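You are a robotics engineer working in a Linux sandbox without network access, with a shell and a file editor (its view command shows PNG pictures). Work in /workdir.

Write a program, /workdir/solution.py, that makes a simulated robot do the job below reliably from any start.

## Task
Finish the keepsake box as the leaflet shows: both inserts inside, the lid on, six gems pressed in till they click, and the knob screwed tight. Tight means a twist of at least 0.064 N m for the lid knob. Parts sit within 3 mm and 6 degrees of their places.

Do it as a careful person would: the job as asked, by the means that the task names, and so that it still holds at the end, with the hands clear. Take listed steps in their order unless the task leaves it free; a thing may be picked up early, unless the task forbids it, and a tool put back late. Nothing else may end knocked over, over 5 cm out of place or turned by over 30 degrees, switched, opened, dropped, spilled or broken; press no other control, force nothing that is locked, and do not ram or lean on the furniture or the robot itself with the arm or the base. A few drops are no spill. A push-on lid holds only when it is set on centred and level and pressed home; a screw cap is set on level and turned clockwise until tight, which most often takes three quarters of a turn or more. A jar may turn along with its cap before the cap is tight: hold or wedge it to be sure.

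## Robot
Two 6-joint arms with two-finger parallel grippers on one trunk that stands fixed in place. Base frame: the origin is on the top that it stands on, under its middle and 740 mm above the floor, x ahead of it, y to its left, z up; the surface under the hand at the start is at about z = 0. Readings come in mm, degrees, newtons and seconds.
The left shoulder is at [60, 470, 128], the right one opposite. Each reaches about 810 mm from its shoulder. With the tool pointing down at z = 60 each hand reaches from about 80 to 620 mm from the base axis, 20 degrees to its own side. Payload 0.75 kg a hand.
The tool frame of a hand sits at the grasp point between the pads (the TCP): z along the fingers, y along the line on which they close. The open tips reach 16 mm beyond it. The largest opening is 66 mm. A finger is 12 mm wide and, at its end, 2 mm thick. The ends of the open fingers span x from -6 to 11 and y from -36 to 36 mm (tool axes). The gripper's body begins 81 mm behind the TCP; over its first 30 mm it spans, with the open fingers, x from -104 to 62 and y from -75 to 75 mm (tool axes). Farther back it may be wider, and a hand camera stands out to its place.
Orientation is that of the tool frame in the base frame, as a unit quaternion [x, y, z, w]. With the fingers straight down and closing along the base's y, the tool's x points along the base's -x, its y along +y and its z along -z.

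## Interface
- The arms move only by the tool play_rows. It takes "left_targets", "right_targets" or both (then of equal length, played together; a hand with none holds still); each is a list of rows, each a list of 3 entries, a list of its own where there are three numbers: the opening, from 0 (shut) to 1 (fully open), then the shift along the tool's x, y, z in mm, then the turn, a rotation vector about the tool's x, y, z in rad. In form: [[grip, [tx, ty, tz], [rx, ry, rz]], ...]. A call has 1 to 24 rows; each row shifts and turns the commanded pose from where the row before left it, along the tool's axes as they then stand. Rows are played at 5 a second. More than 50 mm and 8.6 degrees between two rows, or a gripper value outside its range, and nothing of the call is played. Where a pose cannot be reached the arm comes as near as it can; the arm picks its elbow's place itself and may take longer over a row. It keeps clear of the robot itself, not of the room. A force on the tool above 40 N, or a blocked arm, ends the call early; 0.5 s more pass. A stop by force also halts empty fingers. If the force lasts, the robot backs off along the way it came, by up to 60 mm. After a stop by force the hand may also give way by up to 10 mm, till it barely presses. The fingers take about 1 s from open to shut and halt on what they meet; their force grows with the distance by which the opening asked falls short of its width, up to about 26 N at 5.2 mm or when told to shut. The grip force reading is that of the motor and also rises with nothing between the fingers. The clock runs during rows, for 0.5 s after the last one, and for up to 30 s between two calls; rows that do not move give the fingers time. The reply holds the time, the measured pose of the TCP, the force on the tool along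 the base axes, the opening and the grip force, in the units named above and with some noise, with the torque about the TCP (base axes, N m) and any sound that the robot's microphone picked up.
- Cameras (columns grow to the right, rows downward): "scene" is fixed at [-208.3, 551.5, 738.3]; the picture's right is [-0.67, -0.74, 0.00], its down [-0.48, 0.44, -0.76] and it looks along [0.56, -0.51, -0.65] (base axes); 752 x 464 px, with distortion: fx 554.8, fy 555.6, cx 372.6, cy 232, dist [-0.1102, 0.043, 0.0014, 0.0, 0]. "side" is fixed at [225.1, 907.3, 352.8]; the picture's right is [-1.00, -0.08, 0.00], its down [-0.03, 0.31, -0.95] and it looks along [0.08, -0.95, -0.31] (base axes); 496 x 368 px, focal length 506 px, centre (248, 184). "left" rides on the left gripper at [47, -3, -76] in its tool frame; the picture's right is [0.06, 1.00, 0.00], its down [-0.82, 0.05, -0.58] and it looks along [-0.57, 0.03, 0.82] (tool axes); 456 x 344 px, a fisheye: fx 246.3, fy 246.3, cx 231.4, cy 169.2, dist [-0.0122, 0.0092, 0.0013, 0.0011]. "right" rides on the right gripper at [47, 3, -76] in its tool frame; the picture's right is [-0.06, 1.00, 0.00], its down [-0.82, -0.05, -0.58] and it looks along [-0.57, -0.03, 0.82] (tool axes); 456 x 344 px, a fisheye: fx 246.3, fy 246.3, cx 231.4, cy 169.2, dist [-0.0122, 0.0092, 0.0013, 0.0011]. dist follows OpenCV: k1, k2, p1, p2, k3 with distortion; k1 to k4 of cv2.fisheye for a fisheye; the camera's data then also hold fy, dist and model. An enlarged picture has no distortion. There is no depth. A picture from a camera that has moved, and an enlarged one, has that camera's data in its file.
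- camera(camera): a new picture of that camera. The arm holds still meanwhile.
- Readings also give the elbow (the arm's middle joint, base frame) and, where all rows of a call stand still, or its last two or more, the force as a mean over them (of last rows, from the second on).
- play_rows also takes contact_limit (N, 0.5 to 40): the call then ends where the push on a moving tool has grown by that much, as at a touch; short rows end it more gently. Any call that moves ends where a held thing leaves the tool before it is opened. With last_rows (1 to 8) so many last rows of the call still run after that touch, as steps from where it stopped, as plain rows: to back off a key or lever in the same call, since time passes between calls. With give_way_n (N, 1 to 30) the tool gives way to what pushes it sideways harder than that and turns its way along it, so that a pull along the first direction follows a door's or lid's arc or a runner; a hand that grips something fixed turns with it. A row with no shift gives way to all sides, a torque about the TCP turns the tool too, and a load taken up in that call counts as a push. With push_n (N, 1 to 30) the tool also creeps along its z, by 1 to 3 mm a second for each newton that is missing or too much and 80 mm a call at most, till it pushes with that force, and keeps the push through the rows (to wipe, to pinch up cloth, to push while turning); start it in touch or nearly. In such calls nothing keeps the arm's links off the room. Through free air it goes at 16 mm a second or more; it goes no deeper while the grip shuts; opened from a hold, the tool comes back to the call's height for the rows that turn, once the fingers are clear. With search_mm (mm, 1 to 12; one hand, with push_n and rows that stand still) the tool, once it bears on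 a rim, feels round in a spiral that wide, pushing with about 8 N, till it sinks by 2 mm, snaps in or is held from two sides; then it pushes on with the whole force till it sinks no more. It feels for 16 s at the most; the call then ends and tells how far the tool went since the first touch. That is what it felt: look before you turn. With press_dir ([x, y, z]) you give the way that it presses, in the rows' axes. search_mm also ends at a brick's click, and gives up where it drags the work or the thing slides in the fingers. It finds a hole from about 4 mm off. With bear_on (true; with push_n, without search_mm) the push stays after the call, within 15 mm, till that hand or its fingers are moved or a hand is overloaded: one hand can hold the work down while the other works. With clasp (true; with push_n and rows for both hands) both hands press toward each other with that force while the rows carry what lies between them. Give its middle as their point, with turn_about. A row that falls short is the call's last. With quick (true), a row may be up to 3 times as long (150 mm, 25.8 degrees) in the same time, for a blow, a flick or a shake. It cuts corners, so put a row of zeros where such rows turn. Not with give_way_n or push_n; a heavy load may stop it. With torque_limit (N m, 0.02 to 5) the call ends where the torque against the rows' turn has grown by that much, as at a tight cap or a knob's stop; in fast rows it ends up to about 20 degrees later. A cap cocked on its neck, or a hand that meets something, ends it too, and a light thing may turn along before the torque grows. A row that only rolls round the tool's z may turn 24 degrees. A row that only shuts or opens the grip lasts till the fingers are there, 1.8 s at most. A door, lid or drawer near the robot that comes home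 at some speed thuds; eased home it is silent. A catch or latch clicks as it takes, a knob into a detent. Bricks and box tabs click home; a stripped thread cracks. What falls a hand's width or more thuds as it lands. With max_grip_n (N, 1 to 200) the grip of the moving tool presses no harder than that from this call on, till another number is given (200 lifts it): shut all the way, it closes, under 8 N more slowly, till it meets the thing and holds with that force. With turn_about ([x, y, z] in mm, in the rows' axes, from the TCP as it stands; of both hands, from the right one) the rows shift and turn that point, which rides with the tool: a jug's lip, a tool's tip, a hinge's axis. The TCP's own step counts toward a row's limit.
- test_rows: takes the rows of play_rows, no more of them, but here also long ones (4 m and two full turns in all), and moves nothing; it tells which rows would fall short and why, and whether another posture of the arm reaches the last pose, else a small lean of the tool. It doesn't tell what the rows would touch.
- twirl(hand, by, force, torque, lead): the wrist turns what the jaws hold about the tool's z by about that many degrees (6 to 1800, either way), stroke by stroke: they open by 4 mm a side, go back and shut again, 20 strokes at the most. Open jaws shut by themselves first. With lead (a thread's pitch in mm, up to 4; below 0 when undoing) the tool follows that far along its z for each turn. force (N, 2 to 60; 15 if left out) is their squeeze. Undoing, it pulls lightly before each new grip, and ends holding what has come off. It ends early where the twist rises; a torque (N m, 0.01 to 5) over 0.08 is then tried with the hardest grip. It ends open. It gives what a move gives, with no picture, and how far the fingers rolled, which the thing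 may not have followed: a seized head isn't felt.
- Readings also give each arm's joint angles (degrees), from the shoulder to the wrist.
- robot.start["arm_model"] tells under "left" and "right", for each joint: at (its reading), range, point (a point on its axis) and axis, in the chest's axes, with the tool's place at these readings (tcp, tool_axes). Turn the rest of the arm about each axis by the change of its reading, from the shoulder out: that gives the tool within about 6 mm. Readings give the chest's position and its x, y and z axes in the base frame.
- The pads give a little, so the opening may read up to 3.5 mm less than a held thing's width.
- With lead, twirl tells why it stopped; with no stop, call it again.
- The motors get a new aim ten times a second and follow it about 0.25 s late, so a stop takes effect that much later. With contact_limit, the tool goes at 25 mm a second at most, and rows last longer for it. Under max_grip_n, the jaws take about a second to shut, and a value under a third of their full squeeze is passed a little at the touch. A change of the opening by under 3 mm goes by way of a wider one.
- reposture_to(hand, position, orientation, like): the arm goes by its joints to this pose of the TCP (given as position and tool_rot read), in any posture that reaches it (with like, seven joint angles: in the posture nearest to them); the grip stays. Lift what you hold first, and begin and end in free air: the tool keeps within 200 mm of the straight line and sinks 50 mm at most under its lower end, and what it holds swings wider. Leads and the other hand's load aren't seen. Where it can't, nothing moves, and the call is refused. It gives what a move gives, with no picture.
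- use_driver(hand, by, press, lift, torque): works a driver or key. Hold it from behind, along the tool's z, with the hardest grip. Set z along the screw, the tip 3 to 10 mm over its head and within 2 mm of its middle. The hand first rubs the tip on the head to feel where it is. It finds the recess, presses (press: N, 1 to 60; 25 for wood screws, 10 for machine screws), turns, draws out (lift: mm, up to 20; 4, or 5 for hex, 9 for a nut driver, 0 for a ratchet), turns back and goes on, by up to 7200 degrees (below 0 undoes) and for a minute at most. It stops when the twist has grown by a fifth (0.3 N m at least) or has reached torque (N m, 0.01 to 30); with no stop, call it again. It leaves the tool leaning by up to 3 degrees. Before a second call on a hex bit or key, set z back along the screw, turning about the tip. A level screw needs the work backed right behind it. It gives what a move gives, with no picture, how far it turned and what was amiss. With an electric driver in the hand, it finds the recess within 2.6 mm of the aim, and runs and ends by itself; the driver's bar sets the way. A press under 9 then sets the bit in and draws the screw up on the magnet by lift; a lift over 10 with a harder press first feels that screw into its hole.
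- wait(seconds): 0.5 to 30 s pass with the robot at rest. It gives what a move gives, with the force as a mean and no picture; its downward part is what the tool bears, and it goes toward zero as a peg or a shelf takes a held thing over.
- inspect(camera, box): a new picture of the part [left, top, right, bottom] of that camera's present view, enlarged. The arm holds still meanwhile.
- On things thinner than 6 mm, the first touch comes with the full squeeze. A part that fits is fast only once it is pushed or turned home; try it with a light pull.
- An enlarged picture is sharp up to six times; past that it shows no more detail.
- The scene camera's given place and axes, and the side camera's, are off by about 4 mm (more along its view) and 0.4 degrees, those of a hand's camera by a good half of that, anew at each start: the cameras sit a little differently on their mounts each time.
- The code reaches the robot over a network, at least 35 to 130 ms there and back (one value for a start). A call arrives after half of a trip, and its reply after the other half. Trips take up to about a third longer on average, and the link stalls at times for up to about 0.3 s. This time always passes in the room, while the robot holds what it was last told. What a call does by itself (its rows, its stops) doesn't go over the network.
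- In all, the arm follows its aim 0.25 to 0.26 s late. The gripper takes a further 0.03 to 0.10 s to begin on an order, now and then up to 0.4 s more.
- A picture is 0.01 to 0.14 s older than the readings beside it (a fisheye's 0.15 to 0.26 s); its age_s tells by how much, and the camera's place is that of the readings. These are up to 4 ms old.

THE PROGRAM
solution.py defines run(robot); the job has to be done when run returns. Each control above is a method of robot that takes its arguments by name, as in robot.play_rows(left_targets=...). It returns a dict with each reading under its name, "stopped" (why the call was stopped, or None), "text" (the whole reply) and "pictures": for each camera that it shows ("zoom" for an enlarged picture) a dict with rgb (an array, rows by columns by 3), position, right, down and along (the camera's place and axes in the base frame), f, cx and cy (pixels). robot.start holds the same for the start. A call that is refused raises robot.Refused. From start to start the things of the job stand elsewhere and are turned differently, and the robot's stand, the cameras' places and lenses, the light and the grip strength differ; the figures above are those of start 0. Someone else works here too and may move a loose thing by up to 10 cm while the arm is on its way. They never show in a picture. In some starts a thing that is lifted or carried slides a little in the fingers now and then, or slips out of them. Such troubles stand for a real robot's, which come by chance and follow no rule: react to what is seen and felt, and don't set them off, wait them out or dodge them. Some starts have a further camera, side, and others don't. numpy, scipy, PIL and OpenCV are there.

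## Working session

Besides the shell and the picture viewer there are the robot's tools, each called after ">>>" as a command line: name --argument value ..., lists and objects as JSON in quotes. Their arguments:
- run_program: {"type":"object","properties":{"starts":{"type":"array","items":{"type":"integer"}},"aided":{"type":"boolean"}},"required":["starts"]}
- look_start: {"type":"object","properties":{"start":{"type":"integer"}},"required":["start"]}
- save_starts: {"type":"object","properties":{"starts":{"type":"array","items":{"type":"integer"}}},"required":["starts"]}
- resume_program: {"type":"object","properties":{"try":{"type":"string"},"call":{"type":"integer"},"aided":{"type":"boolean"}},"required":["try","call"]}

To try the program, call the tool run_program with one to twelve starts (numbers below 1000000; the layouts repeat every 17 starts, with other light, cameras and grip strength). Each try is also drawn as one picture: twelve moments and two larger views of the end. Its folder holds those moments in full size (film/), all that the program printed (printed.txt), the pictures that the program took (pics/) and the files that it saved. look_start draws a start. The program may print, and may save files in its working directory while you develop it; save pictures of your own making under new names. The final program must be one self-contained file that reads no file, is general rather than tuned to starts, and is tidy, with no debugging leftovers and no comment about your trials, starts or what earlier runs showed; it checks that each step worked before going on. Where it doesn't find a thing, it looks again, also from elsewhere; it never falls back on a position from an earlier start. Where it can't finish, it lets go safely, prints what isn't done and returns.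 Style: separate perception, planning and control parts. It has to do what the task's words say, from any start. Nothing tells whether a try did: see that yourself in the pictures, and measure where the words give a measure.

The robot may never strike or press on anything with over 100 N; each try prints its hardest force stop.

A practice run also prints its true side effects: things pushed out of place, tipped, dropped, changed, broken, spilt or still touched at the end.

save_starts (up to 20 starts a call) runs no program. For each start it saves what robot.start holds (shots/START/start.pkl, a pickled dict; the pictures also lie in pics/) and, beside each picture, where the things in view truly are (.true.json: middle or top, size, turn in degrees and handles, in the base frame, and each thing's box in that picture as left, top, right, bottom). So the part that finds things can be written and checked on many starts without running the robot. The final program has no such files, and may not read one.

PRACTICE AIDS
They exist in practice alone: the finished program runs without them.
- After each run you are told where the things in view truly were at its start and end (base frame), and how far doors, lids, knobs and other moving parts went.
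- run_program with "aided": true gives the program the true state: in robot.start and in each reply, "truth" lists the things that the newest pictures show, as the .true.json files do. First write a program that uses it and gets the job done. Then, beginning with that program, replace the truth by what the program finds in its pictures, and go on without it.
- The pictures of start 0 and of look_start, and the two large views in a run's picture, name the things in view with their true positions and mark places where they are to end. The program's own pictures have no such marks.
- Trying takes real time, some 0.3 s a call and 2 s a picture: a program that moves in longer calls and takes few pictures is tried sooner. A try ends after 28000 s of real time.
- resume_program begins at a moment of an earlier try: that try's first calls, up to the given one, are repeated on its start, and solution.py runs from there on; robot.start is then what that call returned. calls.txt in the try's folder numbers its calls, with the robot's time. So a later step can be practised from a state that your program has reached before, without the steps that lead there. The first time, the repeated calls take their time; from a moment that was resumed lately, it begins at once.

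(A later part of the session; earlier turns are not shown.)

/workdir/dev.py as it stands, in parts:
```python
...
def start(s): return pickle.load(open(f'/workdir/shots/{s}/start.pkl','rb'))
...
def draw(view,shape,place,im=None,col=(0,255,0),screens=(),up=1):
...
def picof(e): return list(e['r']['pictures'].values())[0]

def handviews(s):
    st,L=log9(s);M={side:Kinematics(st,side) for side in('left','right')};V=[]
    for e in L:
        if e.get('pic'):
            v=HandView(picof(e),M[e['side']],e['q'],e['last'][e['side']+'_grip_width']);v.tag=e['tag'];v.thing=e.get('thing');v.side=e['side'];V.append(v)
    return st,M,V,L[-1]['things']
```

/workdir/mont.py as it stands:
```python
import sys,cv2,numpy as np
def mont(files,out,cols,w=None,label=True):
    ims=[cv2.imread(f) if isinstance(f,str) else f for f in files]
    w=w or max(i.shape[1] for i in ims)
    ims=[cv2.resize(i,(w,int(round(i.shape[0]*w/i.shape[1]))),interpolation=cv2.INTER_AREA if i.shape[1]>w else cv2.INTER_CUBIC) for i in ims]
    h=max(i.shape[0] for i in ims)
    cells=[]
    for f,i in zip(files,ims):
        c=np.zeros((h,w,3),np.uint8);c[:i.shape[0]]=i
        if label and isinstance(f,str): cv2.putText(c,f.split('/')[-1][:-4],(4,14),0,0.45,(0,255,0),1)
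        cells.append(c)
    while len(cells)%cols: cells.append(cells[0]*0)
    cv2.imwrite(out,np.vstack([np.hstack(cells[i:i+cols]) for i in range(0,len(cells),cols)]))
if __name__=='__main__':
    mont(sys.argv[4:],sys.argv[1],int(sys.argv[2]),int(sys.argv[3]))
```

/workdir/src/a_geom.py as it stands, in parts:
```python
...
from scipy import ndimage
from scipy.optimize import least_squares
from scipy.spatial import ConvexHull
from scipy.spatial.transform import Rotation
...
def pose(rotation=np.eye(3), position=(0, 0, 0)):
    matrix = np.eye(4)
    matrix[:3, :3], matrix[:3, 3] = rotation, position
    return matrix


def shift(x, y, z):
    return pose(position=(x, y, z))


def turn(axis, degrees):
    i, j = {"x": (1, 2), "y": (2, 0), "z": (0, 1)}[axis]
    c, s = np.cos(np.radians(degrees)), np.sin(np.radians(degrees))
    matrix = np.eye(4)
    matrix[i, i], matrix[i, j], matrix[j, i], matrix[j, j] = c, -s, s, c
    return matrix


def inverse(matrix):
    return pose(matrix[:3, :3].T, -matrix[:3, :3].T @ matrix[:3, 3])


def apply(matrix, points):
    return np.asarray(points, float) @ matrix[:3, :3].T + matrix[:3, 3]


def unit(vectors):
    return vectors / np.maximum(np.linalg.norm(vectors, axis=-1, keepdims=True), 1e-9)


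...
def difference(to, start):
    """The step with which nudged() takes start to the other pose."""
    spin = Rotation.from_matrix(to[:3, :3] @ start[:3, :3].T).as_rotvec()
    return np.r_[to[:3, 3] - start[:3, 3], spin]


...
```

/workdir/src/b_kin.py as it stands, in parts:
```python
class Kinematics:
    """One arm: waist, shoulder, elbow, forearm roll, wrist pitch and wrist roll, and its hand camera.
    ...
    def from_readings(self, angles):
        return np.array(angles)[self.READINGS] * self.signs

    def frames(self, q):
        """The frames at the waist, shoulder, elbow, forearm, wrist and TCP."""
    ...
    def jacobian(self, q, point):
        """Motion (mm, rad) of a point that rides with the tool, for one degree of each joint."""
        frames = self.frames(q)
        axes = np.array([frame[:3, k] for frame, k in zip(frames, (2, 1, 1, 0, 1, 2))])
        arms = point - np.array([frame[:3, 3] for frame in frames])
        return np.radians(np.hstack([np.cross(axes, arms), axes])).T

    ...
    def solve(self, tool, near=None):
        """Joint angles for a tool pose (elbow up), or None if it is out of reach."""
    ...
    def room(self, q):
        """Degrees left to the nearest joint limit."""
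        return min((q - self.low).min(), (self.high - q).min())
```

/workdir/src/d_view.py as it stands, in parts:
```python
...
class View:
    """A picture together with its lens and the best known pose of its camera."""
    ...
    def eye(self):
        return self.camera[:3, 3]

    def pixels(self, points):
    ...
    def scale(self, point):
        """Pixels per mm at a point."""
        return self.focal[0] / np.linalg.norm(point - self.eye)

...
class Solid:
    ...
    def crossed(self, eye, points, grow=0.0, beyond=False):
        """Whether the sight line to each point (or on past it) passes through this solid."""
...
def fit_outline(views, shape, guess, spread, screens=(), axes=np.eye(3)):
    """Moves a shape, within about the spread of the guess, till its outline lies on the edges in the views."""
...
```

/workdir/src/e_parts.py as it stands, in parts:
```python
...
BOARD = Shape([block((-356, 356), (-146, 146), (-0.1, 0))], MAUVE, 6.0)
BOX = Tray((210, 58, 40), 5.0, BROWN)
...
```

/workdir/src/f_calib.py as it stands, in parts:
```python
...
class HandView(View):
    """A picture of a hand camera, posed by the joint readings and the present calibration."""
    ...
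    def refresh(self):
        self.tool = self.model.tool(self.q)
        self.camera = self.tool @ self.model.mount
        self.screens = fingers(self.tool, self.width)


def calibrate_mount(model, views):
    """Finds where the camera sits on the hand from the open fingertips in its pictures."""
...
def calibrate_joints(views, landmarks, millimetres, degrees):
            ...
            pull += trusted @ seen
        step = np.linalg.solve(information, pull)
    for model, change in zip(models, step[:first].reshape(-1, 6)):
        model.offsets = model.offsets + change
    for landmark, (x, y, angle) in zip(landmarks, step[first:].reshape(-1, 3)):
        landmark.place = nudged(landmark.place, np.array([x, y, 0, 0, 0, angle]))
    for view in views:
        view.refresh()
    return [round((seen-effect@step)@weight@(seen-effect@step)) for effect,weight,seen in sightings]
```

```bash
cd /workdir; cat t21.py; cat t22.py; python3 -c "
import pickle
st,L=pickle.load(open('runs/010_start31/log.pkl','rb'))
for t in st['truth']: print(t)
print(len(L), [e['tag'] for e in L][:12])
"
```

```text
from dev import *
import time
from types import SimpleNamespace as NS
out={};rng=np.random.default_rng(0);O=[]
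for s in S9:
    t0=time.time()
    st,M,V,things=handviews(s)
    for side,m in M.items(): calibrate_mount(m,[v for v in V if v.side==side and v.tag=='survey'])
    for v in V: v.refresh()
    tb=[t for t in things if t['name']=='keepsake box'][0];T=shift(*tb['centre'][:2],8)@turn('z',tb['yaw'])
    bd=NS(shape=BOARD,place=shift(-20+rng.normal()*10,rng.normal()*10,0)@T)
    W=[v for v in V if v.tag=='survey']
    print(calibrate_joints(W,[bd],20,3),calibrate_joints(W,[bd],10,2))
    e1=difference(bd.place,shift(-20,0,0)@T)
    W=[v for v in V if v.tag!='part']
    f=fit_outline([v for v in W if v.tag=='survey'],BOX,shift(25,4,0)@bd.place,[6,6,.01,.01,.01,2])
    S=[(v,fit_outline([v],BOX,f.place,[4,4,2,1,1,1])) for v in W if v.tag=='box']
    R=np.array([difference(g.place,f.place) for v,g in S]);R[:,3:]=np.degrees(R[:,3:]);print(s,'before',round(f.support,2),np.sqrt((R**2).mean(0)),R.mean(0))
    bx=NS(shape=BOX,place=f.place)
    print(calibrate_joints(W,[bd,bx],6,1.5),calibrate_joints(W,[bd,bx],3,1))
    S=[(v,fit_outline([v],BOX,bx.place,[4,4,2,1,1,1])) for v in W if v.tag=='box']
    print('   ',np.array([f.support for v,f in S]),'board',e1[:2],'box err',bx.place[:2,3]-T[:2,3],round(yaw_of(bx.place)+90,2),M['left'].offsets,M['right'].offsets,round(time.time()-t0,1))
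    R=np.array([difference(f.place,bx.place) for v,f in S]);R[:,3:]=np.degrees(R[:,3:]);print('    rms',np.sqrt((R**2).mean(0)),'rel',(inverse(bd.place)@bx.place)[:2,3])
    out[s]={k:(m.offsets,m.mount) for k,m in M.items()};O+=[m.offsets for m in M.values()]
print(np.mean(O,0),np.std(O,0))
pickle.dump(out,open('v/cal9.pkl','wb'))
from dev import *
# mauve size from the fixed cameras
for dims in [(355,145),(357,147)]:
  B=Shape([block((-dims[0],dims[0]),(-dims[1],dims[1]),(-.1,0))],MAUVE,6.);R=[]
  for s in range(17):
    st=start(s);th=json.load(open(f'shots/{s}/pics/000_scene.true.json'))['things'];t=[t for t in th if t['name']=='keepsake box project board'][0]
    T=shift(*t['centre'][:2],8)@turn('z',t['yaw'])
    for c in('scene','side'):
        v=View(st['pictures'][c]);f=fit_outline([v],B,T,[8,8,.1,.4,.4,.5])
        E=Edges([v],B,f.place,1);o,cl=E.offsets()
        n=E.slope[:,:2];g=np.linalg.norm(n,axis=1);isx=np.abs(n[:,0])>np.abs(n[:,1])
        out=np.c_[g*isx,g*~isx];A=np.c_[E.slope[:,[0,1,5]],out]
        P=apply(inverse(f.place),np.zeros((1,3)))
        w=cl*(np.abs(o)<2.5)
        H=(A*w[:,None]).T@A+1e-6*np.eye(5);x=np.linalg.solve(H,A.T@(w*o));sd=np.sqrt(np.diag(np.linalg.inv(H)))
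        R.append((x[3:],sd[3:]))
  X=np.array([r[0] for r in R]);S=np.array([r[1] for r in R])
  print(dims,[ (np.median(X[S[:,k]<.5,k]).round(2),(S[:,k]<.5).sum(),X[S[:,k]<.5,k].std().round(2)) for k in(1,0)])
{'name': 'ring insert', 'centre': [246.0, 221.0, 20.0], 'size': [96.0, 46.0, 24.0], 'yaw': -60.0, 'tilt': 0, 'foot_top_z': [8.0, 32.0]}
{'name': 'earring insert', 'centre': [286.0, 49.0, 19.0], 'size': [96.0, 46.0, 22.0], 'yaw': 73.0, 'tilt': 0, 'foot_top_z': [8.0, 30.0]}
{'name': 'keepsake box lid', 'centre': [332.0, 353.0, 20.0], 'size': [210.0, 58.0, 23.0], 'yaw': 176.0, 'tilt': 0, 'foot_top_z': [8.0, 31.0]}
{'name': 'oval gem', 'centre': [455.0, -72.0, 14.0], 'size': [16.0, 27.0, 13.0], 'yaw': 64.0, 'tilt': 0, 'foot_top_z': [8.0, 21.0]}
{'name': 'oval gem', 'centre': [301.0, -261.0, 14.0], 'size': [16.0, 27.0, 13.0], 'yaw': -79.0, 'tilt': 0, 'foot_top_z': [8.0, 21.0]}
{'name': 'square gem', 'centre': [189.0, -337.0, 6.0], 'size': [16.0, 16.0, 13.0], 'yaw': -107.0, 'tilt': 0, 'foot_top_z': [0.0, 13.0]}
{'name': 'square gem', 'centre': [458.0, -116.0, 14.0], 'size': [16.0, 16.0, 13.0], 'yaw': -133.0, 'tilt': 0, 'foot_top_z': [8.0, 21.0]}
{'name': 'round gem', 'centre': [174.0, -22.0, 6.0], 'size': [15.0, 15.0, 13.0], 'yaw': 103.0, 'tilt': 180, 'foot_top_z': [0.0, 13.0]}
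{'name': 'round gem', 'centre': [416.0, -382.0, 6.0], 'size': [15.0, 15.0, 13.0], 'yaw': 117.0, 'tilt': 0, 'foot_top_z': [0.0, 13.0]}
{'name': 'lid knob', 'centre': [224.0, -217.0, 22.0], 'size': [24.0, 24.0, 29.0], 'yaw': -86.0, 'tilt': 0, 'foot_top_z': [8.0, 37.0]}
{'name': 'yellow oval gem', 'centre': [320.0, -173.0, 14.0], 'size': [16.0, 27.0, 13.0], 'yaw': -70.0, 'tilt': 0, 'foot_top_z': [8.0, 21.0]}
{'name': 'keepsake box', 'centre': [370.0, 37.0, 28.0], 'size': [210.0, 58.0, 40.0], 'yaw': -90.0, 'tilt': 0, 'foot_top_z': [8.0, 48.0]}
{'name': 'red square gem', 'centre': [265.0, -228.0, 14.0], 'size': [16.0, 16.0, 13.0], 'yaw': -70.0, 'tilt': 0, 'foot_top_z': [8.0, 21.0]}
{'name': 'keepsake box project board', 'centre': [350.0, 37.0, 4.0], 'size': [720.0, 300.0, 8.0], 'yaw': -90.0, 'tilt': 0, 'foot_top_z': [0.0, 8.0]}
{'name': 'keepsake box leaflet', 'centre': [600.0, 37.0, 133.0], 'size': [420.0, 193.0, 265.0], 'yaw': -90.0, 'tilt': 0, 'foot_top_z': [0.0, 265.0]}
197 ['m', 'm', 'cal', 'm', 'cal', 'm', 'cal', 'd', 'cald', 'm', 'cal', 'm']
```

```bash
cd /workdir; cat > t23.py <<'EOF'
from dev import *
import time
class Scene:
    def __init__(s,items): s.items=items;s.spacing=2.0
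    def contours(s,eye,spacing):
        out=[]
        for sh,P in s.items:
            e=apply(inverse(P),eye)
            for p,d,c in sh.contours(e,max(spacing,sh.spacing)):
                p=apply(P,p);d=d@P[:3,:3].T
                free=np.ones(len(p),bool)
                for o,Q in s.items:
                    if o is not sh and o is not BOARD:
                        b=inverse(Q);free&=~o.solids[0].crossed(apply(b,eye),apply(b,p),grow=0.5)
                out.append((p[free],d[free],c))
        return out
def scene_of(th):
    T={t['name']:t for t in th}
    def P(n,z): t=T[n];return shift(*t['centre'][:2],z)@turn('z',t['yaw'])
    C=P('keepsake box',8)
    it=[(BOARD,P('keepsake box project board',8)),(BOX,C)]
    return Scene([(a,inverse(C)@b) for a,b in it]),C
if __name__=='__main__':
  for s in (31,33):
    st,L=pickle.load(open(f'runs/010_start{s}/log.pkl','rb'))
    M={side:Kinematics(st,side) for side in('left','right')};V=[];prev=None
    for i,e in enumerate(L):
        if e.get('pic'):
            v=HandView(picof(e),M[e['side']],e['q'],66);v.tag=e['tag'];v.side=e['side'];v.cq=e['cq'];v.last=e['last'];V.append(v)
    sc,C=scene_of(st['truth'])
    for side,m in M.items(): calibrate_mount(m,[v for v in V if v.side==side][:6])
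    for v in V: v.refresh()
    from types import SimpleNamespace as NS
    for it,(mm,dg) in enumerate([(15,3),(8,2),(4,1),(3,1)]):
        F=[fit_outline([v],sc,C,[mm,mm,mm/2,dg,dg,dg]) for v in V]
        for side,m in M.items():
            idx=[i for i,v in enumerate(V) if v.side==side and F[i].support>0.4]
            step=np.zeros(6)
            for pat in (1e6,200,50,25):
                H=np.diag(1/OFFSET_SPREAD**2);g=-H@m.offsets
                for i in idx:
                    J=-m.jacobian(V[i].q,C[:3,3]);play=(J*JOINT_PLAY**2)@J.T
                    W=np.linalg.solve(np.eye(6)+F[i].information@play/3,F[i].information/3)
                    d=difference(F[i].place,C);e=d-J@step;w=1/(1+e@W@e/pat)
                    H+=w*J.T@W@J;g+=w*J.T@W@d
                step=np.linalg.solve(H,g)
            m.offsets=m.offsets+step
            print(s,side,it,len(idx),m.offsets,np.median([F[i].support for i in idx]))
        for v in V: v.refresh()
    F=[fit_outline([v],sc,C,[3,3,2,1,1,1]) for v in V]
    for v,f in zip(V,F):
        d=difference(f.place,C);d[3:]=np.degrees(d[3:]);sd=np.sqrt(np.diag(np.linalg.inv(f.information+1e-6*np.eye(6))));sd[3:]=np.degrees(sd[3:])
        v.fit=f
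    pickle.dump([(v.side,v.tag,v.q,v.cq,v.fit.place,v.fit.support,v.fit.information,v.camera,v.model.offsets,v.model.mount,C) for v in V],open(f'v/cal10_{s}.pkl','wb'))
    for side in M:
        R=np.array([difference(v.fit.place,C) for v in V if v.side==side and v.fit.support>.5]);R[:,3:]=np.degrees(R[:,3:])
        print(s,side,len(R),'rms',np.sqrt((R**2).mean(0)),'mad',1.48*np.median(np.abs(R),0))
EOF
time python3 t23.py
```

```text
31 left 0 47 [-1.99  1.2  -1.6   6.73  1.71 -0.87] 0.7183792430125939
31 right 0 48 [-0.48 -1.    0.83  2.02 -0.74  0.53] 0.6819755764064279
31 left 1 48 [-2.2   1.46 -2.11  6.95  2.26 -0.93] 0.7565117708950507
31 right 1 48 [-0.61 -1.01  0.77  2.1  -0.67  0.39] 0.6856989422442051
31 left 2 48 [-2.19  1.55 -2.27  6.95  2.4  -0.91] 0.758349255780512
31 right 2 48 [-0.61 -1.03  0.82  2.1  -0.72  0.4 ] 0.6878231405371483
31 left 3 48 [-2.19  1.56 -2.28  6.95  2.41 -0.91] 0.7579011272816701
31 right 3 48 [-0.6  -1.04  0.82  2.1  -0.72  0.41] 0.686489892285369
31 left 48 rms [1.51 1.69 1.48 0.36 0.34 0.26] mad [1.67 1.78 1.33 0.33 0.33 0.15]
31 right 48 rms [1.68 1.65 1.14 0.24 0.33 0.17] mad [1.9  1.86 1.26 0.25 0.29 0.15]
33 left 0 48 [-0.44 -1.09  0.84 -1.28 -2.26 -1.14] 0.6953525399413336
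33 right 0 40 [-0.97 -0.83  0.5   4.09 -0.1   2.37] 0.5621200079231862
33 left 1 48 [-0.35 -1.21  0.77 -1.35 -2.18 -1.08] 0.706724417124315
33 right 1 48 [-1.75 -1.01  0.62  4.64 -0.04  1.5 ] 0.6983214792030056
33 left 2 48 [-0.36 -1.21  0.77 -1.35 -2.21 -1.11] 0.7074045067818977
33 right 2 48 [-1.77 -1.    0.58  4.65 -0.    1.47] 0.6920408537445872
33 left 3 48 [-0.36 -1.2   0.76 -1.35 -2.2  -1.13] 0.7082518329865954
33 right 3 48 [-1.74 -1.    0.57  4.63 -0.    1.49] 0.6957256983075052
33 left 48 rms [1.61 1.33 1.56 0.37 0.36 0.17] mad [1.71 1.5  1.9  0.23 0.42 0.17]
33 right 48 rms [2.36 1.57 1.42 0.24 0.47 0.16] mad [2.13 1.41 1.52 0.23 0.41 0.16]
real	0m15.227s
user	0m29.300s
sys	0m0.462s
```

```bash
cd /workdir; cat > t24.py <<'EOF'
from dev import *
def grav(m,q):
    F=m.frames(q);ax=[F[i][:3,k] for i,k in enumerate((2,1,1,0,1,2))];o=[f[:3,3] for f in F];o[5]=o[4]
    masses=[((o[1]+o[2])/2,0.8,1),((o[2]+o[3])/2,0.7,2),(apply(F[5],[-15,0,-110]),0.7,5)]
    return np.array([sum(np.cross(p-o[j],[0,0,-9.81*w])@ax[j] for p,w,last in masses if last>=j)/1000 for j in range(6)])
def run(feats,show=False):
  tot=[]
  for s in (31,33):
    st,L=pickle.load(open(f'runs/010_start{s}/log.pkl','rb'))
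    D=pickle.load(open(f'v/cal10_{s}.pkl','rb'))
    for side in('left','right'):
        m=Kinematics(st,side);rows=[];prev=None
        for (sd,tag,q,cq,place,sup,info,cam,off,mount,C) in D:
            if sd!=side: continue
            m.offsets=off;J=-m.jacobian(q,C[:3,3]);cols=[J];pri=[np.ones(6)*5]
            if 'mount' in feats:
                R=cam[:3,:3];arm=C[:3,3]-cam[:3,3]
                A=np.zeros((6,6));A[:3,:3]=R;A[3:,3:]=np.radians(R);A[:3,3:]=np.radians(np.cross(R.T,arm).T);cols.append(-A);pri.append([2,2,2,.5,.5,.5])
            if 'base' in feats:
                arm=C[:3,3]-m.shoulder;A=np.zeros((6,6));A[:3,:3]=np.eye(3);A[3:,3:]=np.radians(np.eye(3));A[:3,3:]=np.radians(np.cross(np.eye(3),arm).T);cols.append(-A);pri.append([3,3,3,.5,.5,.5])
            if 'grav' in feats: cols.append(J*grav(m,q));pri.append([1,1,1,3,3,3])
            if 'gsign' in feats: cols.append(J*np.tanh(grav(m,q)/0.01));pri.append([1,1,1,1,1,1])
            if 'lash' in feats: cols.append(J*np.clip((cq-q)/0.15,-1,1)*(tag=='cal'));pri.append(np.ones(6))
            if 'dir' in feats:
                cols.append(J*(0 if prev is None or tag!='cal' else np.sign(q-prev)));pri.append(np.ones(6))
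            if 'scale' in feats: cols.append(J*(q-[0,20,80,0,80,0])/57);pri.append(np.ones(6))
            if 'sin' in feats: cols+= [J*np.sin(np.radians(q)),J*np.cos(np.radians(q))];pri+=[np.ones(6),np.ones(6)]
            prev=q
            if sup>.5: rows.append((np.hstack(cols),J,info,difference(place,C),tag))
        pri=np.concatenate(pri);x=np.zeros(len(pri))
        for pat in(1e6,50,25,25):
            H=np.diag(1/pri**2);g=np.zeros(len(pri))
            for A,J,info,d,tag in rows:
                play=(J*(JOINT_PLAY*.5)**2)@J.T;W=np.linalg.solve(np.eye(6)+info@play/3,info/3);e=d-A@x;w=1/(1+e@W@e/pat)
                H+=w*A.T@W@A;g+=w*A.T@W@d
            x=np.linalg.solve(H,g)
        R=np.array([d-A@x for A,J,info,d,tag in rows]);R[:,3:]=np.degrees(R[:,3:]);tot.append(R)
        if show: print(s,side,'\n',x.reshape(-1,6),'\n sd',np.sqrt(np.diag(np.linalg.inv(H))).reshape(-1,6)[-1])
  R=np.vstack(tot);print(feats,np.sqrt((R**2).mean(0)),1.48*np.median(abs(R),0))
if __name__=='__main__':
  for f in [[],['mount'],['mount','base'],['mount','grav'],['mount','gsign'],['mount','lash'],['mount','dir'],['mount','scale'],['mount','sin']]: run(f)
  run(['mount','base','grav','gsign','dir'],True)
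EOF
python3 t24.py
```

```text
[] [1.75 1.56 1.42 0.31 0.38 0.2 ] [1.78 1.52 1.47 0.31 0.34 0.16]
['mount'] [1.13 1.23 1.22 0.28 0.39 0.18] [1.26 1.32 1.23 0.24 0.32 0.17]
['mount', 'base'] [0.82 0.93 1.03 0.29 0.37 0.18] [0.86 0.88 0.85 0.24 0.33 0.15]
['mount', 'grav'] [1.1  1.2  1.   0.31 0.42 0.18] [1.3  1.23 0.89 0.28 0.33 0.16]
['mount', 'gsign'] [1.13 1.23 1.18 0.28 0.38 0.17] [1.36 1.27 1.2  0.23 0.31 0.17]
['mount', 'lash'] [1.06 1.13 1.19 0.28 0.38 0.18] [1.04 1.08 1.14 0.23 0.31 0.18]
['mount', 'dir'] [1.03 1.17 1.18 0.29 0.39 0.18] [1.05 1.28 1.14 0.23 0.32 0.17]
['mount', 'scale'] [0.65 0.97 0.99 0.3  0.42 0.21] [0.64 0.8  0.87 0.25 0.35 0.16]
['mount', 'sin'] [0.65 0.94 0.99 0.3  0.42 0.2 ] [0.62 0.75 0.85 0.26 0.34 0.15]
31 left 
 [[ 0.11 -0.82  1.79 -0.26 -1.38 -0.16]
 [-0.33  1.82 -4.33 -0.16  0.11  0.09]
 [ 3.31 -3.42  2.53  0.52  0.03  0.  ]
 [ 0.   -0.03  0.12  0.1   0.    0.48]
 [ 0.   -0.03  0.07  0.01 -0.05 -0.01]
 [ 0.01  0.03  0.04  0.03  0.06 -0.05]] 
 sd [0.02 0.03 0.02 0.02 0.02 0.04]
31 right 
 [[-0.22  1.2  -0.41  0.1  -0.5  -0.25]
 [ 0.26  0.47 -2.71  0.11 -0.03 -0.04]
 [-4.68 -2.92  3.18 -0.28  0.04 -0.  ]
 [ 0.   -0.05 -0.09 -0.67 -0.2  -0.01]
 [ 0.    0.05 -0.02  0.01 -0.05 -0.11]
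 [ 0.01  0.02  0.03  0.02 -0.04 -0.02]] 
 sd [0.02 0.03 0.03 0.02 0.02 0.04]
33 left 
 [[ 0.44  0.43  0.46  0.26 -0.71  0.38]
 [-0.2   1.   -4.22  0.03  0.11  0.09]
 [-6.39  0.82  1.74  0.44  0.66  0.  ]
 [ 0.   -0.03 -0.25 -1.62 -0.99 -0.01]
 [ 0.    0.02  0.02 -0.01  0.05  0.08]
 [ 0.01  0.03  0.02 -0.06 -0.   -0.01]] 
 sd [0.02 0.03 0.03 0.02 0.03 0.04]
33 right 
 [[ 0.18  0.61 -1.25  0.01 -0.65  0.05]
 [ 0.22  0.15 -1.94  0.33 -0.03 -0.04]
 [-2.21 -4.5   4.95 -0.45  0.6   0.  ]
 [ 0.   -0.02  0.23 -0.88 -0.51  0.2 ]
 [ 0.    0.02 -0.05  0.03 -0.08  0.02]
 [ 0.01  0.01  0.01  0.   -0.04  0.01]] 
 sd [0.02 0.03 0.03 0.02 0.03 0.04]
['mount', 'base', 'grav', 'gsign', 'dir'] [0.74 0.9  0.98 0.29 0.35 0.17] [0.67 0.7  0.86 0.23 0.3  0.14]
```

```bash
cd /workdir; cat > t25.py <<'EOF'
from dev import *
st,M,V,things=handviews(23)
ims=[v.rgb[:,:,::-1].astype(np.uint8) for v in V if v.tag=='box'][:2]+[v.rgb[:,:,::-1].astype(np.uint8) for v in V if v.tag=='part' and v.thing['name'] in('ring insert','earring insert','keepsake box lid','lid knob')]
print([ (v.tag,v.thing and v.thing['name']) for v in V])
mont(ims,'v/a.png',3,456)
EOF
rm -f v/a.png; python3 t25.py; cat mont.py
```

```text
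[('survey', None), ('survey', None), ('survey', None), ('box', None), ('box', None), ('part', 'ring insert'), ('part', 'keepsake box lid'), ('part', 'oval gem'), ('part', 'oval gem'), ('survey', None), ('survey', None), ('survey', None), ('box', None), ('box', None), ('part', 'earring insert'), ('part', 'oval gem'), ('part', 'square gem'), ('part', 'square gem'), ('part', 'round gem'), ('part', 'round gem'), ('part', 'lid knob')]
import sys,cv2,numpy as np
def mont(files,out,cols,w=None,label=True):
    ims=[cv2.imread(f) if isinstance(f,str) else f for f in files]
    w=w or max(i.shape[1] for i in ims)
    ims=[cv2.resize(i,(w,int(round(i.shape[0]*w/i.shape[1]))),interpolation=cv2.INTER_AREA if i.shape[1]>w else cv2.INTER_CUBIC) for i in ims]
    h=max(i.shape[0] for i in ims)
    cells=[]
    for f,i in zip(files,ims):
        c=np.zeros((h,w,3),np.uint8);c[:i.shape[0]]=i
        if label and isinstance(f,str): cv2.putText(c,f.split('/')[-1][:-4],(4,14),0,0.45,(0,255,0),1)
        cells.append(c)
    while len(cells)%cols: cells.append(cells[0]*0)
    cv2.imwrite(out,np.vstack([np.hstack(cells[i:i+cols]) for i in range(0,len(cells),cols)]))
if __name__=='__main__':
    mont(sys.argv[4:],sys.argv[1],int(sys.argv[2]),int(sys.argv[3]))
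```

View /workdir/v/a.png

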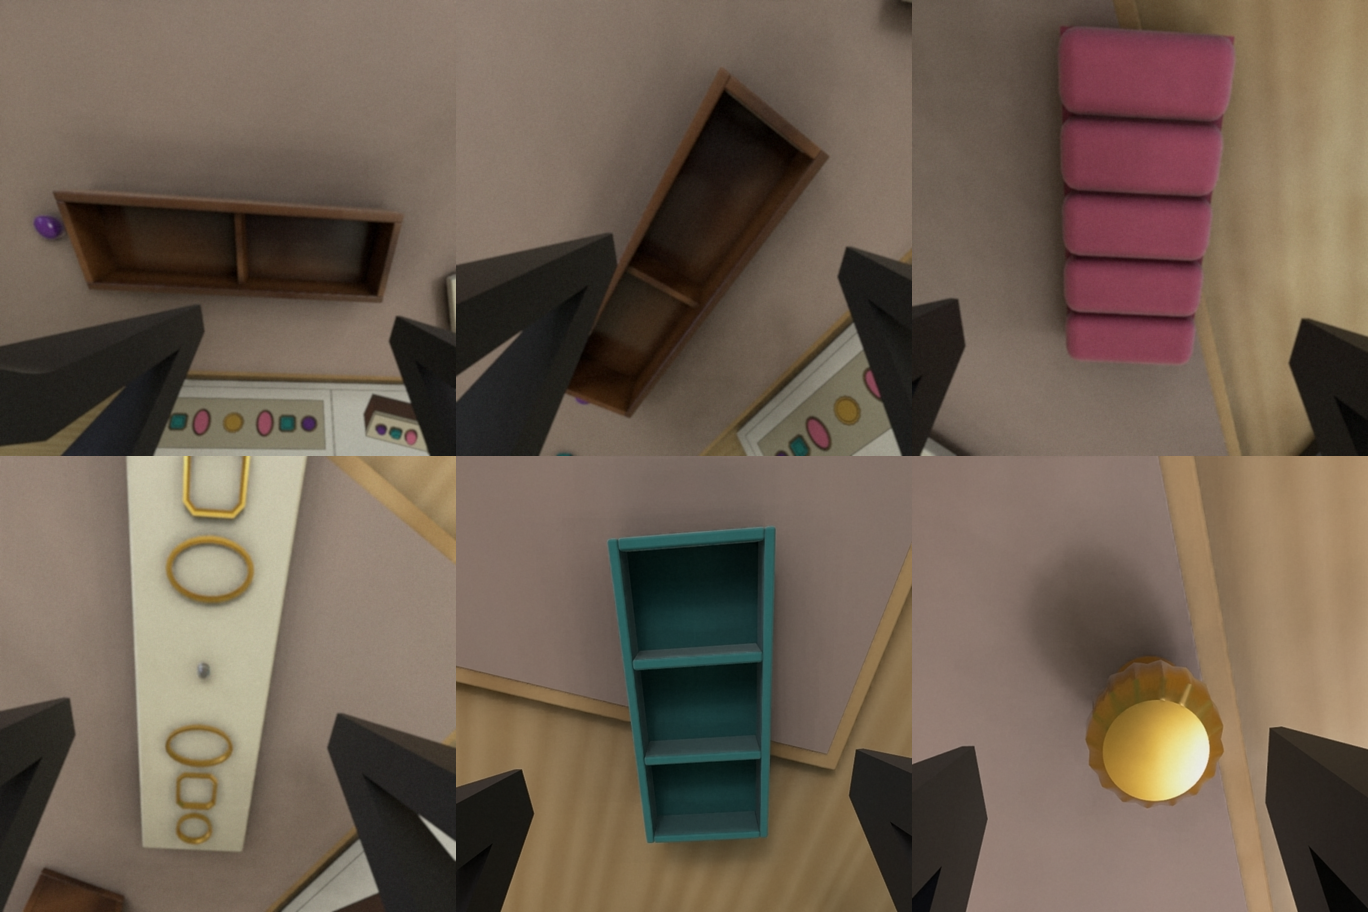

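View /workdir/start0/pics/000_scene.png

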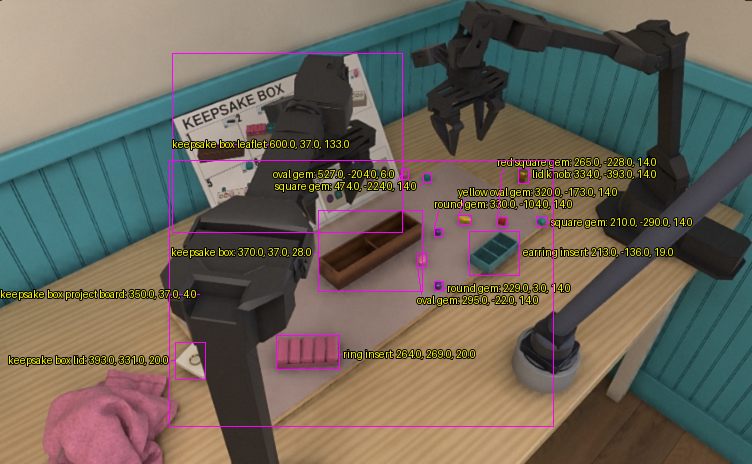

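```bash
cd /workdir; df -h . | tail -1; du -sh runs; ls runs/010_start31 runs/010_start31/pics | head -30; head -8 runs/010_start31/calls.txt; python3 -c "
from dev import *
st,L=pickle.load(open('runs/010_start31/log.pkl','rb'))
print(L[0]['r'].keys()); print(L[0]['r']['text'][:1500]); print(L[2]['r'].keys())
m=Kinematics(st,'left')
for r in (480,520,550,570,580,589,595):
  print(r,m.solve(shift(60+r,470,70)@turn('y',180)))
"; cat runs/010_start31/pics/00[34]*.json | head -c 900
```

```text
/dev/vda        252G  2.0G   80G   3% /
541M	runs
runs/010_start31:
calls.txt
film
film.png
log.pkl
pics
printed.txt
solution.py

runs/010_start31/pics:
000_left.json
000_left.png
000_right.json
000_right.png
000_scene.json
000_scene.png
000_side.json
000_side.png
004_left.json
004_left.png
006_left.json
006_left.png
009_left.json
009_left.png
011_left.json
011_left.png
014_left.json
014_left.png
018_left.json
018_left.png
1 2.2 s play_rows
2 5.4 s play_rows
3 5.5 s camera
4 8.5 s play_rows
5 8.6 s camera
6 12.2 s play_rows
7 12.3 s camera
8 15.5 s play_rows
dict_keys(['stopped', 'text', 'time', 'left_position', 'left_tool_rot', 'left_wrist_force', 'left_moment', 'left_grip_width', 'left_grip_force', 'left_joint angles', 'left_elbow', 'right_position', 'right_tool_rot', 'right_wrist_force', 'right_moment', 'right_grip_width', 'right_grip_force', 'right_joint angles', 'right_elbow', "right joints allow a turn about the tool's z of", 'chest position', 'chest axes', 'truth'])
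time: 2.2
left_position: [323.4, 142.7, 224.7]
left_tool_rot: [0.003, 1.0, 0.01, -0.007]
left_wrist_force: [2.4, -2.4, 1.9]
left_moment: [-0.02, 0.11, -0.05]
left_grip_width: 66.0
left_grip_force: 0.1
left_joint angles: [51.2, 12.9, 0.0, 73.8, 0.0, 94.7, 50.8]
left_elbow: [138.0, 372.1, 407.0]
right_position: [261.8, -397.9, 229.7]
right_tool_rot: [0.002, 1.0, 0.002, 0.001]
right_wrist_force: [5.8, 3.6, 4.1]
right_moment: [-0.04, -0.09, -0.09]
right_grip_width: 66.0
right_grip_force: 0.0
right_joint angles: [19.4, -27.6, 0.0, 116.1, 0.2, 91.4, 19.5]
right_elbow: [-20.9, -498.9, 420.8]
right joints allow a turn about the tool's z of: [150.0, -190.0]
chest position: [0.1, 0.1, 127.8]
chest axes: [[1.0, 0.0, 0.0], [0.0, 1.0, 0.0], [0.0, 0.0, 1.0]]
dict_keys(['stopped', 'text', 'taken', 'truth', 'pictures'])
480 [-0.01 28.36 79.85  0.   71.79 -0.01]
520 [-0.01 36.6  65.6   0.   77.8  -0.01]
550 [-0.01 44.12 52.    0.   83.88 -0.01]
570 [-0.01 50.71 39.66  0.   89.63 -0.01]
580 [-0.01 55.31 30.84  0.   93.85 -0.01]
589 [ -0.01  64.15  13.39   0.   102.46  -0.01]
595 None
{"position": [161.2, 288.7, 275.7], "right": [0.8415, 0.5402, 0.0018], "down": [0.4409, -0.6888, 0.5754], "along": [0.3121, -0.4834, -0.8178], "f": 246.3, "cx": 231.4, "cy": 169.2, "fy": 246.3, "dist": [-0.0122, 0.0092, 0.0013, 0.0011], "model": "fisheye", "age_s": 0.21}
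```

```bash
cd /workdir; cat > t26.py <<'EOF'
from dev import *
cal=pickle.load(open('v/cal9.pkl','rb'));ims=[]
for s in (23,30):
  st,M,V,things=handviews(s)
  for k,m in M.items(): m.offsets,m.mount=cal[s][k]
  tb=[t for t in things if t['name']=='keepsake box'][0];T=shift(*tb['centre'][:2],8)@turn('z',tb['yaw'])
  for v in [v for v in V if v.tag=='box'][1:3]:
    v.refresh();f=fit_outline([v],BOX,T,[4,4,2,1,1,1]);print(f.support)
    im=draw(v,BOX,f.place,up=4)
    def line(a,b,col):
        p=((v.pixels(apply(f.place,[a,b]))+.5)*4-.5).round().astype(int)
        for t in np.linspace(0,1,25): cv2.circle(im,tuple((p[0]+t*(p[1]-p[0])).astype(int).tolist()),1,col,-1)
    for z,col in((40,(255,0,0)),(30,(0,0,255)),(5,(0,255,255))):
        for y in(-24,24): line([-15,y,z],[15,y,z],col)
    for x in(-2,2): line([x,-24,30],[x,24,30],(0,0,255))
    c=((v.pixels(apply(f.place,[[0,0,25]]))[0])*4).astype(int)
    im=(255*(im/255.)**0.6).astype(np.uint8)
    ims.append(cv2.getRectSubPix(im,(600,600),(float(c[0]),float(c[1]))))
mont(ims,'v/a.png',2,600)
EOF
rm -f v/a.png; python3 t26.py
```

```text
0.9151022525191695
0.8088520226591561
0.9215485545890745
0.7681148822289783
```

View /workdir/v/a.png

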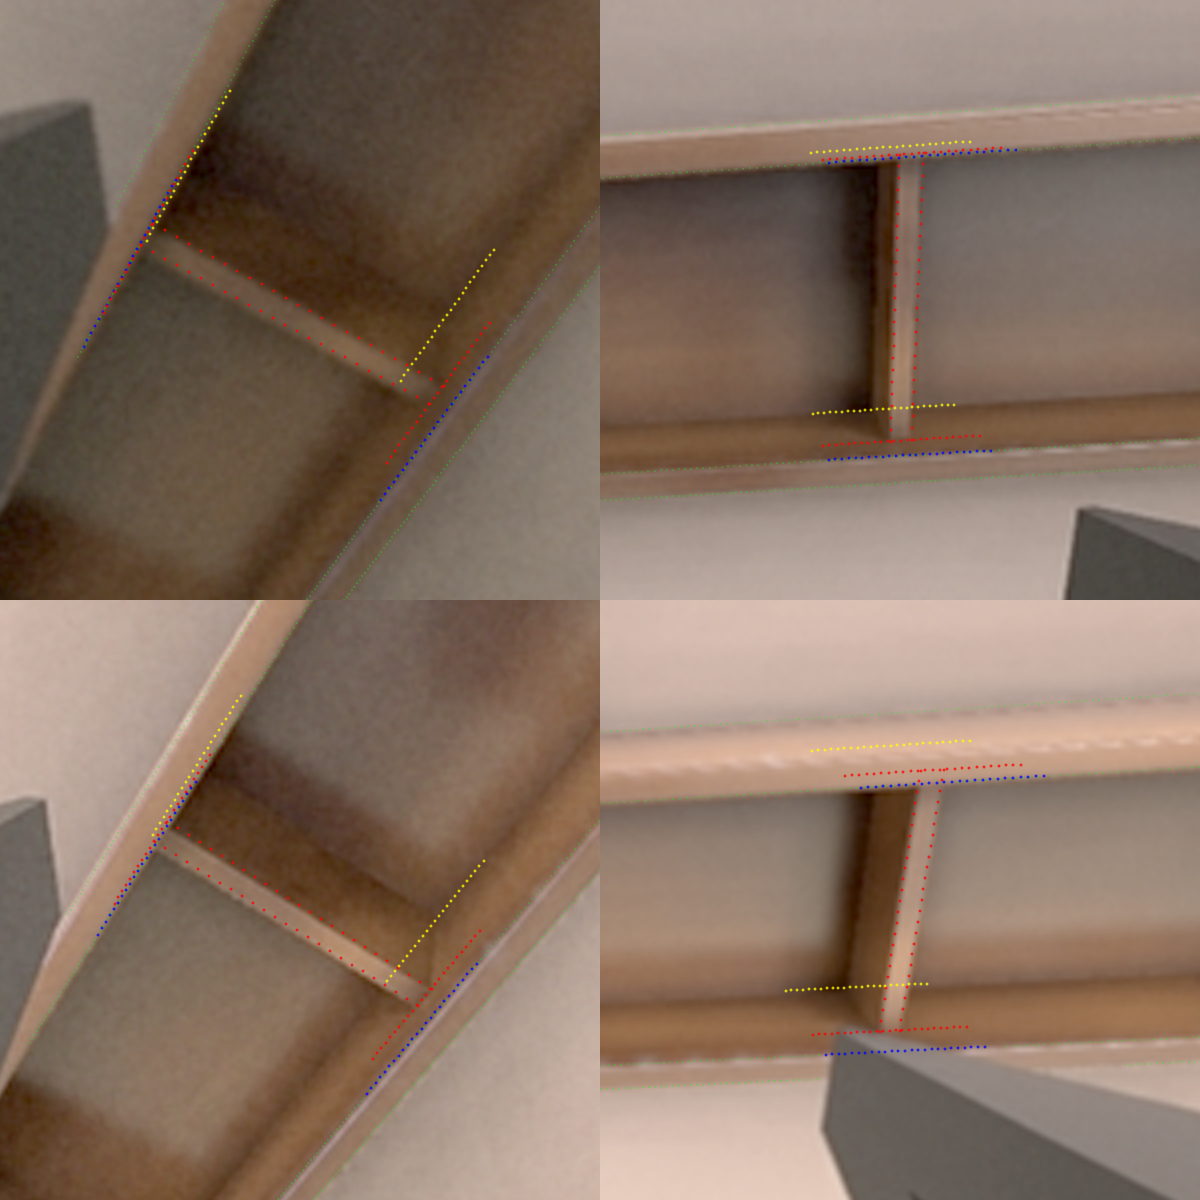

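```bash
cd /workdir
cat > src/m_arm.py <<'EOF'


# ======================================================================================
# Control: one arm
# ======================================================================================

FULL_OPENING = 66.0
CRUISE = 115.0


class Setback(Exception):
    """A step didn't work out; the part is looked for and tried again."""


class Arm:
    """Moves one arm by joint angles. The motors' model makes the rows; the calibrated one places the tool."""

    SHAKE = np.array([0.4, 0.6, -0.6, 0.35, 0.35, 0.5])
    SHOULDER = np.array([0.0, 1, 0, 0, 0, 0])
    SHOULDER_LAG = 0.7

    def __init__(self, robot, side):
        self.robot, self.side = robot, side
        self.motors, self.model = Kinematics(robot.start, side), Kinematics(robot.start, side)
        self.lens = View(robot.start["pictures"][side])
        self.note(robot.start)
        self.aim, self.opening = self.q.copy(), FULL_OPENING

    def note(self, reply):
        side = self.side
        angles = self.motors.from_readings(reply[side + "_joint angles"])
        read = pose(Rotation.from_quat(reply[side + "_tool_rot"]).as_matrix(), reply[side + "_position"])
        solved = self.motors.solve(read, near=angles)
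        self.q = solved if solved is not None and np.abs(solved - angles).max() < 1 else angles
        self.width, self.reply = reply[side + "_grip_width"], reply

    @property
    def tool(self):
        return self.model.tool(self.q)

    def play(self, path, **options):
        """Goes through a list of joint angles; tells why it was stopped, if it was."""
        poses = [self.motors.tool(q) for q in [self.aim, *path]]
        steps = [inverse(before) @ after for before, after in zip(poses, poses[1:])]
        rows = [[self.opening / FULL_OPENING, step[:3, 3].tolist(), difference(step, np.eye(4))[3:].tolist()]
                for step in steps]
        for first in range(0, len(rows), 24):
            self.note(self.robot.play_rows(**{self.side + "_targets": rows[first:first + 24]}, **options))
            if self.reply["stopped"]:
                self.aim = self.q.copy()
                return self.reply["stopped"]
        self.aim = np.array(path[-1])

    def joints(self, tool):
        q = self.model.solve(tool)
        if q is None or self.model.room(q) < 0:
            raise Setback("a pose is out of reach")
        return q

    def line(self, start, end, pace=30.0):
        """Joint angles from start to end along which the TCP goes straight, beginning and ending gently."""
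        begin, way = self.model.tool(start)[:3, 3], self.model.tool(end)[:3, 3] - self.model.tool(start)[:3, 3]
        swing = np.abs(end - start)
        count = int(max(np.linalg.norm(way) / pace, (swing[0] + swing[3:].sum()) / 7)) + 1
        speeds = np.r_[0.3, 0.7, np.ones(count - 1), 0.7, 0.3]
        path = []
        for share in np.cumsum(speeds) / speeds.sum():
            between = start + share * (end - start)
            q = self.model.solve(pose(self.model.tool(between)[:3, :3], begin + share * way), near=between)
            path.append(between if q is None else q)
        return path

    def move(self, *tools, pace=30.0, **options):
        """Goes straight through these poses and comes to rest."""
        path = [self.aim]
        for tool in tools:
            path += self.line(path[-1], self.joints(tool), pace)
        if self.play(path[1:] + path[-1:] * 2, **options):
            raise Setback("the hand was stopped on its way")

    def above(self, tool, height):
        """The pose raised to a height, drawn in toward the shoulder as far as the reach calls for."""
        raised = shift(0, 0, max(height - tool[2, 3], 0)) @ tool
        wrist = self.model.wrist(raised)
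        excess = np.hypot(*wrist[:2]) - np.sqrt(max(LONGEST_SPAN ** 2 - wrist[2] ** 2, 1))
        return shift(*(-max(excess, 0) * unit(wrist[:2])), 0) @ raised

    def travel(self, tool, height=CRUISE):
        """Goes to a pose, over the top of everything on the table unless it is close by."""
        here = self.model.tool(self.aim)
        swing = np.abs(self.joints(tool) - self.aim)[3:].max()
        if np.linalg.norm((tool - here)[:2, 3]) < 20 and swing < 15:
            return self.move(tool)
        vias = [self.above(end, height) for end in (here, tool) if end[2, 3] < height - 5]
        self.move(*vias, tool)

    def settle(self, q):
        """Comes to these joint angles more closely than friction allows, by a shaking that dies away."""
        path = self.line(self.aim, q) if np.abs(q - self.aim).max() > 1.5 else []
        if self.play(path + [q + self.SHAKE * size * (-1) ** n for n, size in enumerate(np.linspace(3, 0, 11))] + [q, q]):
            raise Setback("the hand was stopped on its way")
        self.aim = self.q.copy()

    def poise(self, tool, height, tolerance):
        """Settles so that turning the shoulder alone takes the tool down, by about this height, to the pose."""
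        q = self.joints(tool)
        goal = q + self.SHOULDER * height / self.model.jacobian(q, tool[:3, 3])[2, 1]
        for _ in range(4):
            self.settle(goal)
            if np.linalg.norm(self.miss(tool)[:2]) < tolerance:
                break

    def landing(self, tool):
        """The joint angles at which the shoulder alone brings the TCP to the height of the pose."""
        q = self.q.copy()
        for _ in range(3):
            here = self.model.tool(q)[:3, 3]
            q[1] += (tool[2, 3] - here[2]) / self.model.jacobian(q, here)[2, 1]
        return q

    def miss(self, tool):
        """By how much the TCP would miss the pose if it were lowered from here."""
        return (self.model.tool(self.landing(tool)) - tool)[:3, 3]

    def lower(self, tool, rows=3):
        """Turns the shoulder alone till the TCP is at the height of the pose; friction holds the other joints."""
        change = self.landing(tool)[1] - self.q[1]
        change += np.sign(change) * self.SHOULDER_LAG - (self.aim - self.q)[1]
        shares = np.r_[np.arange(1, rows + 1) / rows, 1, 1]
        return self.play([self.aim + self.SHOULDER * change * share for share in shares])

    def grip(self, opening, **options):
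        self.opening = float(np.clip(opening, 0, FULL_OPENING))
        self.play([self.aim] * 3, **options)

    def push(self, newtons, rows=10, **options):
        """Presses along the tool's z."""
        self.play([self.aim] * rows, push_n=newtons, **options)
        self.aim = self.q.copy()

    def look(self, points=None, margin=10.0):
        """A picture from the hand: all of it, or enlarged round these points with a margin in mm."""
        if points is None:
            picture = self.robot.camera(camera=self.side)["pictures"][self.side]
        else:
            self.lens.camera = self.tool @ self.model.mount
            pixels, pad = self.lens.pixels(points), margin * self.lens.scale(np.mean(points, axis=0))
            low = np.clip(pixels.min(axis=0) - pad, 0, self.lens.size - 40)
            box = np.r_[low, np.clip(pixels.max(axis=0) + pad, low + 40, self.lens.size)]
            picture = self.robot.inspect(camera=self.side, box=box.astype(int).tolist())["pictures"]["zoom"]
        return HandView(picture, self.model, self.q, self.width)
EOF
cat > rec.py <<'EOF'


import pickle
NOTES = []
def note(*a):
    NOTES.append((len(CALLS), ' '.join(np.array2string(x, precision=2, suppress_small=True) if isinstance(x, np.ndarray) else (f'{x:.2f}' if isinstance(x, float) else str(x)) for x in a)))
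CALLS = []
class Recorder:
    def __init__(s, robot):
        s._r = robot; s.start = robot.start; s.Refused = robot.Refused
    def __getattr__(s, name):
        def call(**kw):
            try: r = getattr(s._r, name)(**kw)
            except s._r.Refused as e:
                CALLS.append((name, kw, 'REFUSED ' + str(e))); raise
            c = dict(r); c['pictures'] = {k: {**p, 'rgb': cv2.imencode('.png', p['rgb'])[1]} for k, p in r.get('pictures', {}).items()} if name in ('camera', 'inspect') else {}
            CALLS.append((name, kw, c)); return r
        return call
_run = run
def run(robot):
    try: _run(Recorder(robot))
    finally:
        pickle.dump((robot.start, CALLS), open('log.pkl', 'wb'))
        open('notes.txt', 'w').write(''.join(f'{n} {t}\n' for n, t in NOTES))
EOF
python3 - <<'EOF'
import re
s=open('/workdir/src/f_calib.py').read()
s=s[:s.index("    return [round((seen")]
open('/workdir/src/f_calib.py','w').write(s)
s=open('/workdir/src/a_geom.py').read().replace("from scipy.optimize import least_squares\n","")
open('/workdir/src/a_geom.py','w').write(s)
EOF
python3 - <<'EOF'
import sys; sys.path.insert(0,'/workdir')
import json,numpy as np
for s in range(17):
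    th={}
    for c in('scene','side','left','right'):
        try:
            for t in json.load(open(f'/workdir/shots/{s}/pics/000_{c}.true.json'))['things']: th[(t['name'],tuple(t['centre']))]=t
        except Exception as e: pass
    box=[t for t in th.values() if t['name']=='keepsake box'][0]['centre']
    far=max((min(np.hypot(t['centre'][0]-60,t['centre'][1]-y) for y in(470,-470)),t['name'],t['centre'][:2]) for t in th.values() if 'gem' in t['name'] or 'knob' in t['name'] or 'insert' in t['name'] or 'lid' in t['name'])
    print(s,box[:2],len(th),round(far[0]),far[1:])
EOF
```

```text
0 [370.0, 37.0] 15 537 ('oval gem', [527.0, -204.0])
1 [370.0, 87.0] 15 590 ('oval gem', [435.0, 14.0])
2 [320.0, 87.0] 15 491 ('round gem', [460.0, -185.0])
3 [370.0, 37.0] 15 502 ('square gem', [442.0, -145.0])
4 [370.0, 37.0] 15 558 ('square gem', [446.0, -67.0])
5 [370.0, -13.0] 15 593 ('square gem', [432.0, 8.0])
6 [320.0, 37.0] 15 447 ('round gem', [316.0, -103.0])
7 [320.0, 87.0] 16 485 ('oval gem', [247.0, -22.0])
8 [320.0, 87.0] 15 524 ('ring insert', [403.0, 74.0])
9 [370.0, -13.0] 15 576 ('round gem', [447.0, -43.0])
10 [320.0, 87.0] 16 569 ('earring insert', [402.0, 15.0])
11 [370.0, -63.0] 16 576 ('square gem', [449.0, -45.0])
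12 [320.0, 87.0] 15 520 ('oval gem', [409.0, -84.0])
13 [320.0, 87.0] 15 497 ('oval gem', [421.0, -128.0])
14 [370.0, 37.0] 15 561 ('oval gem', [455.0, -72.0])
15 [320.0, 87.0] 15 576 ('lid knob', [423.0, 23.0])
16 [320.0, 87.0] 15 596 ('square gem', [428.0, 1.0])
```

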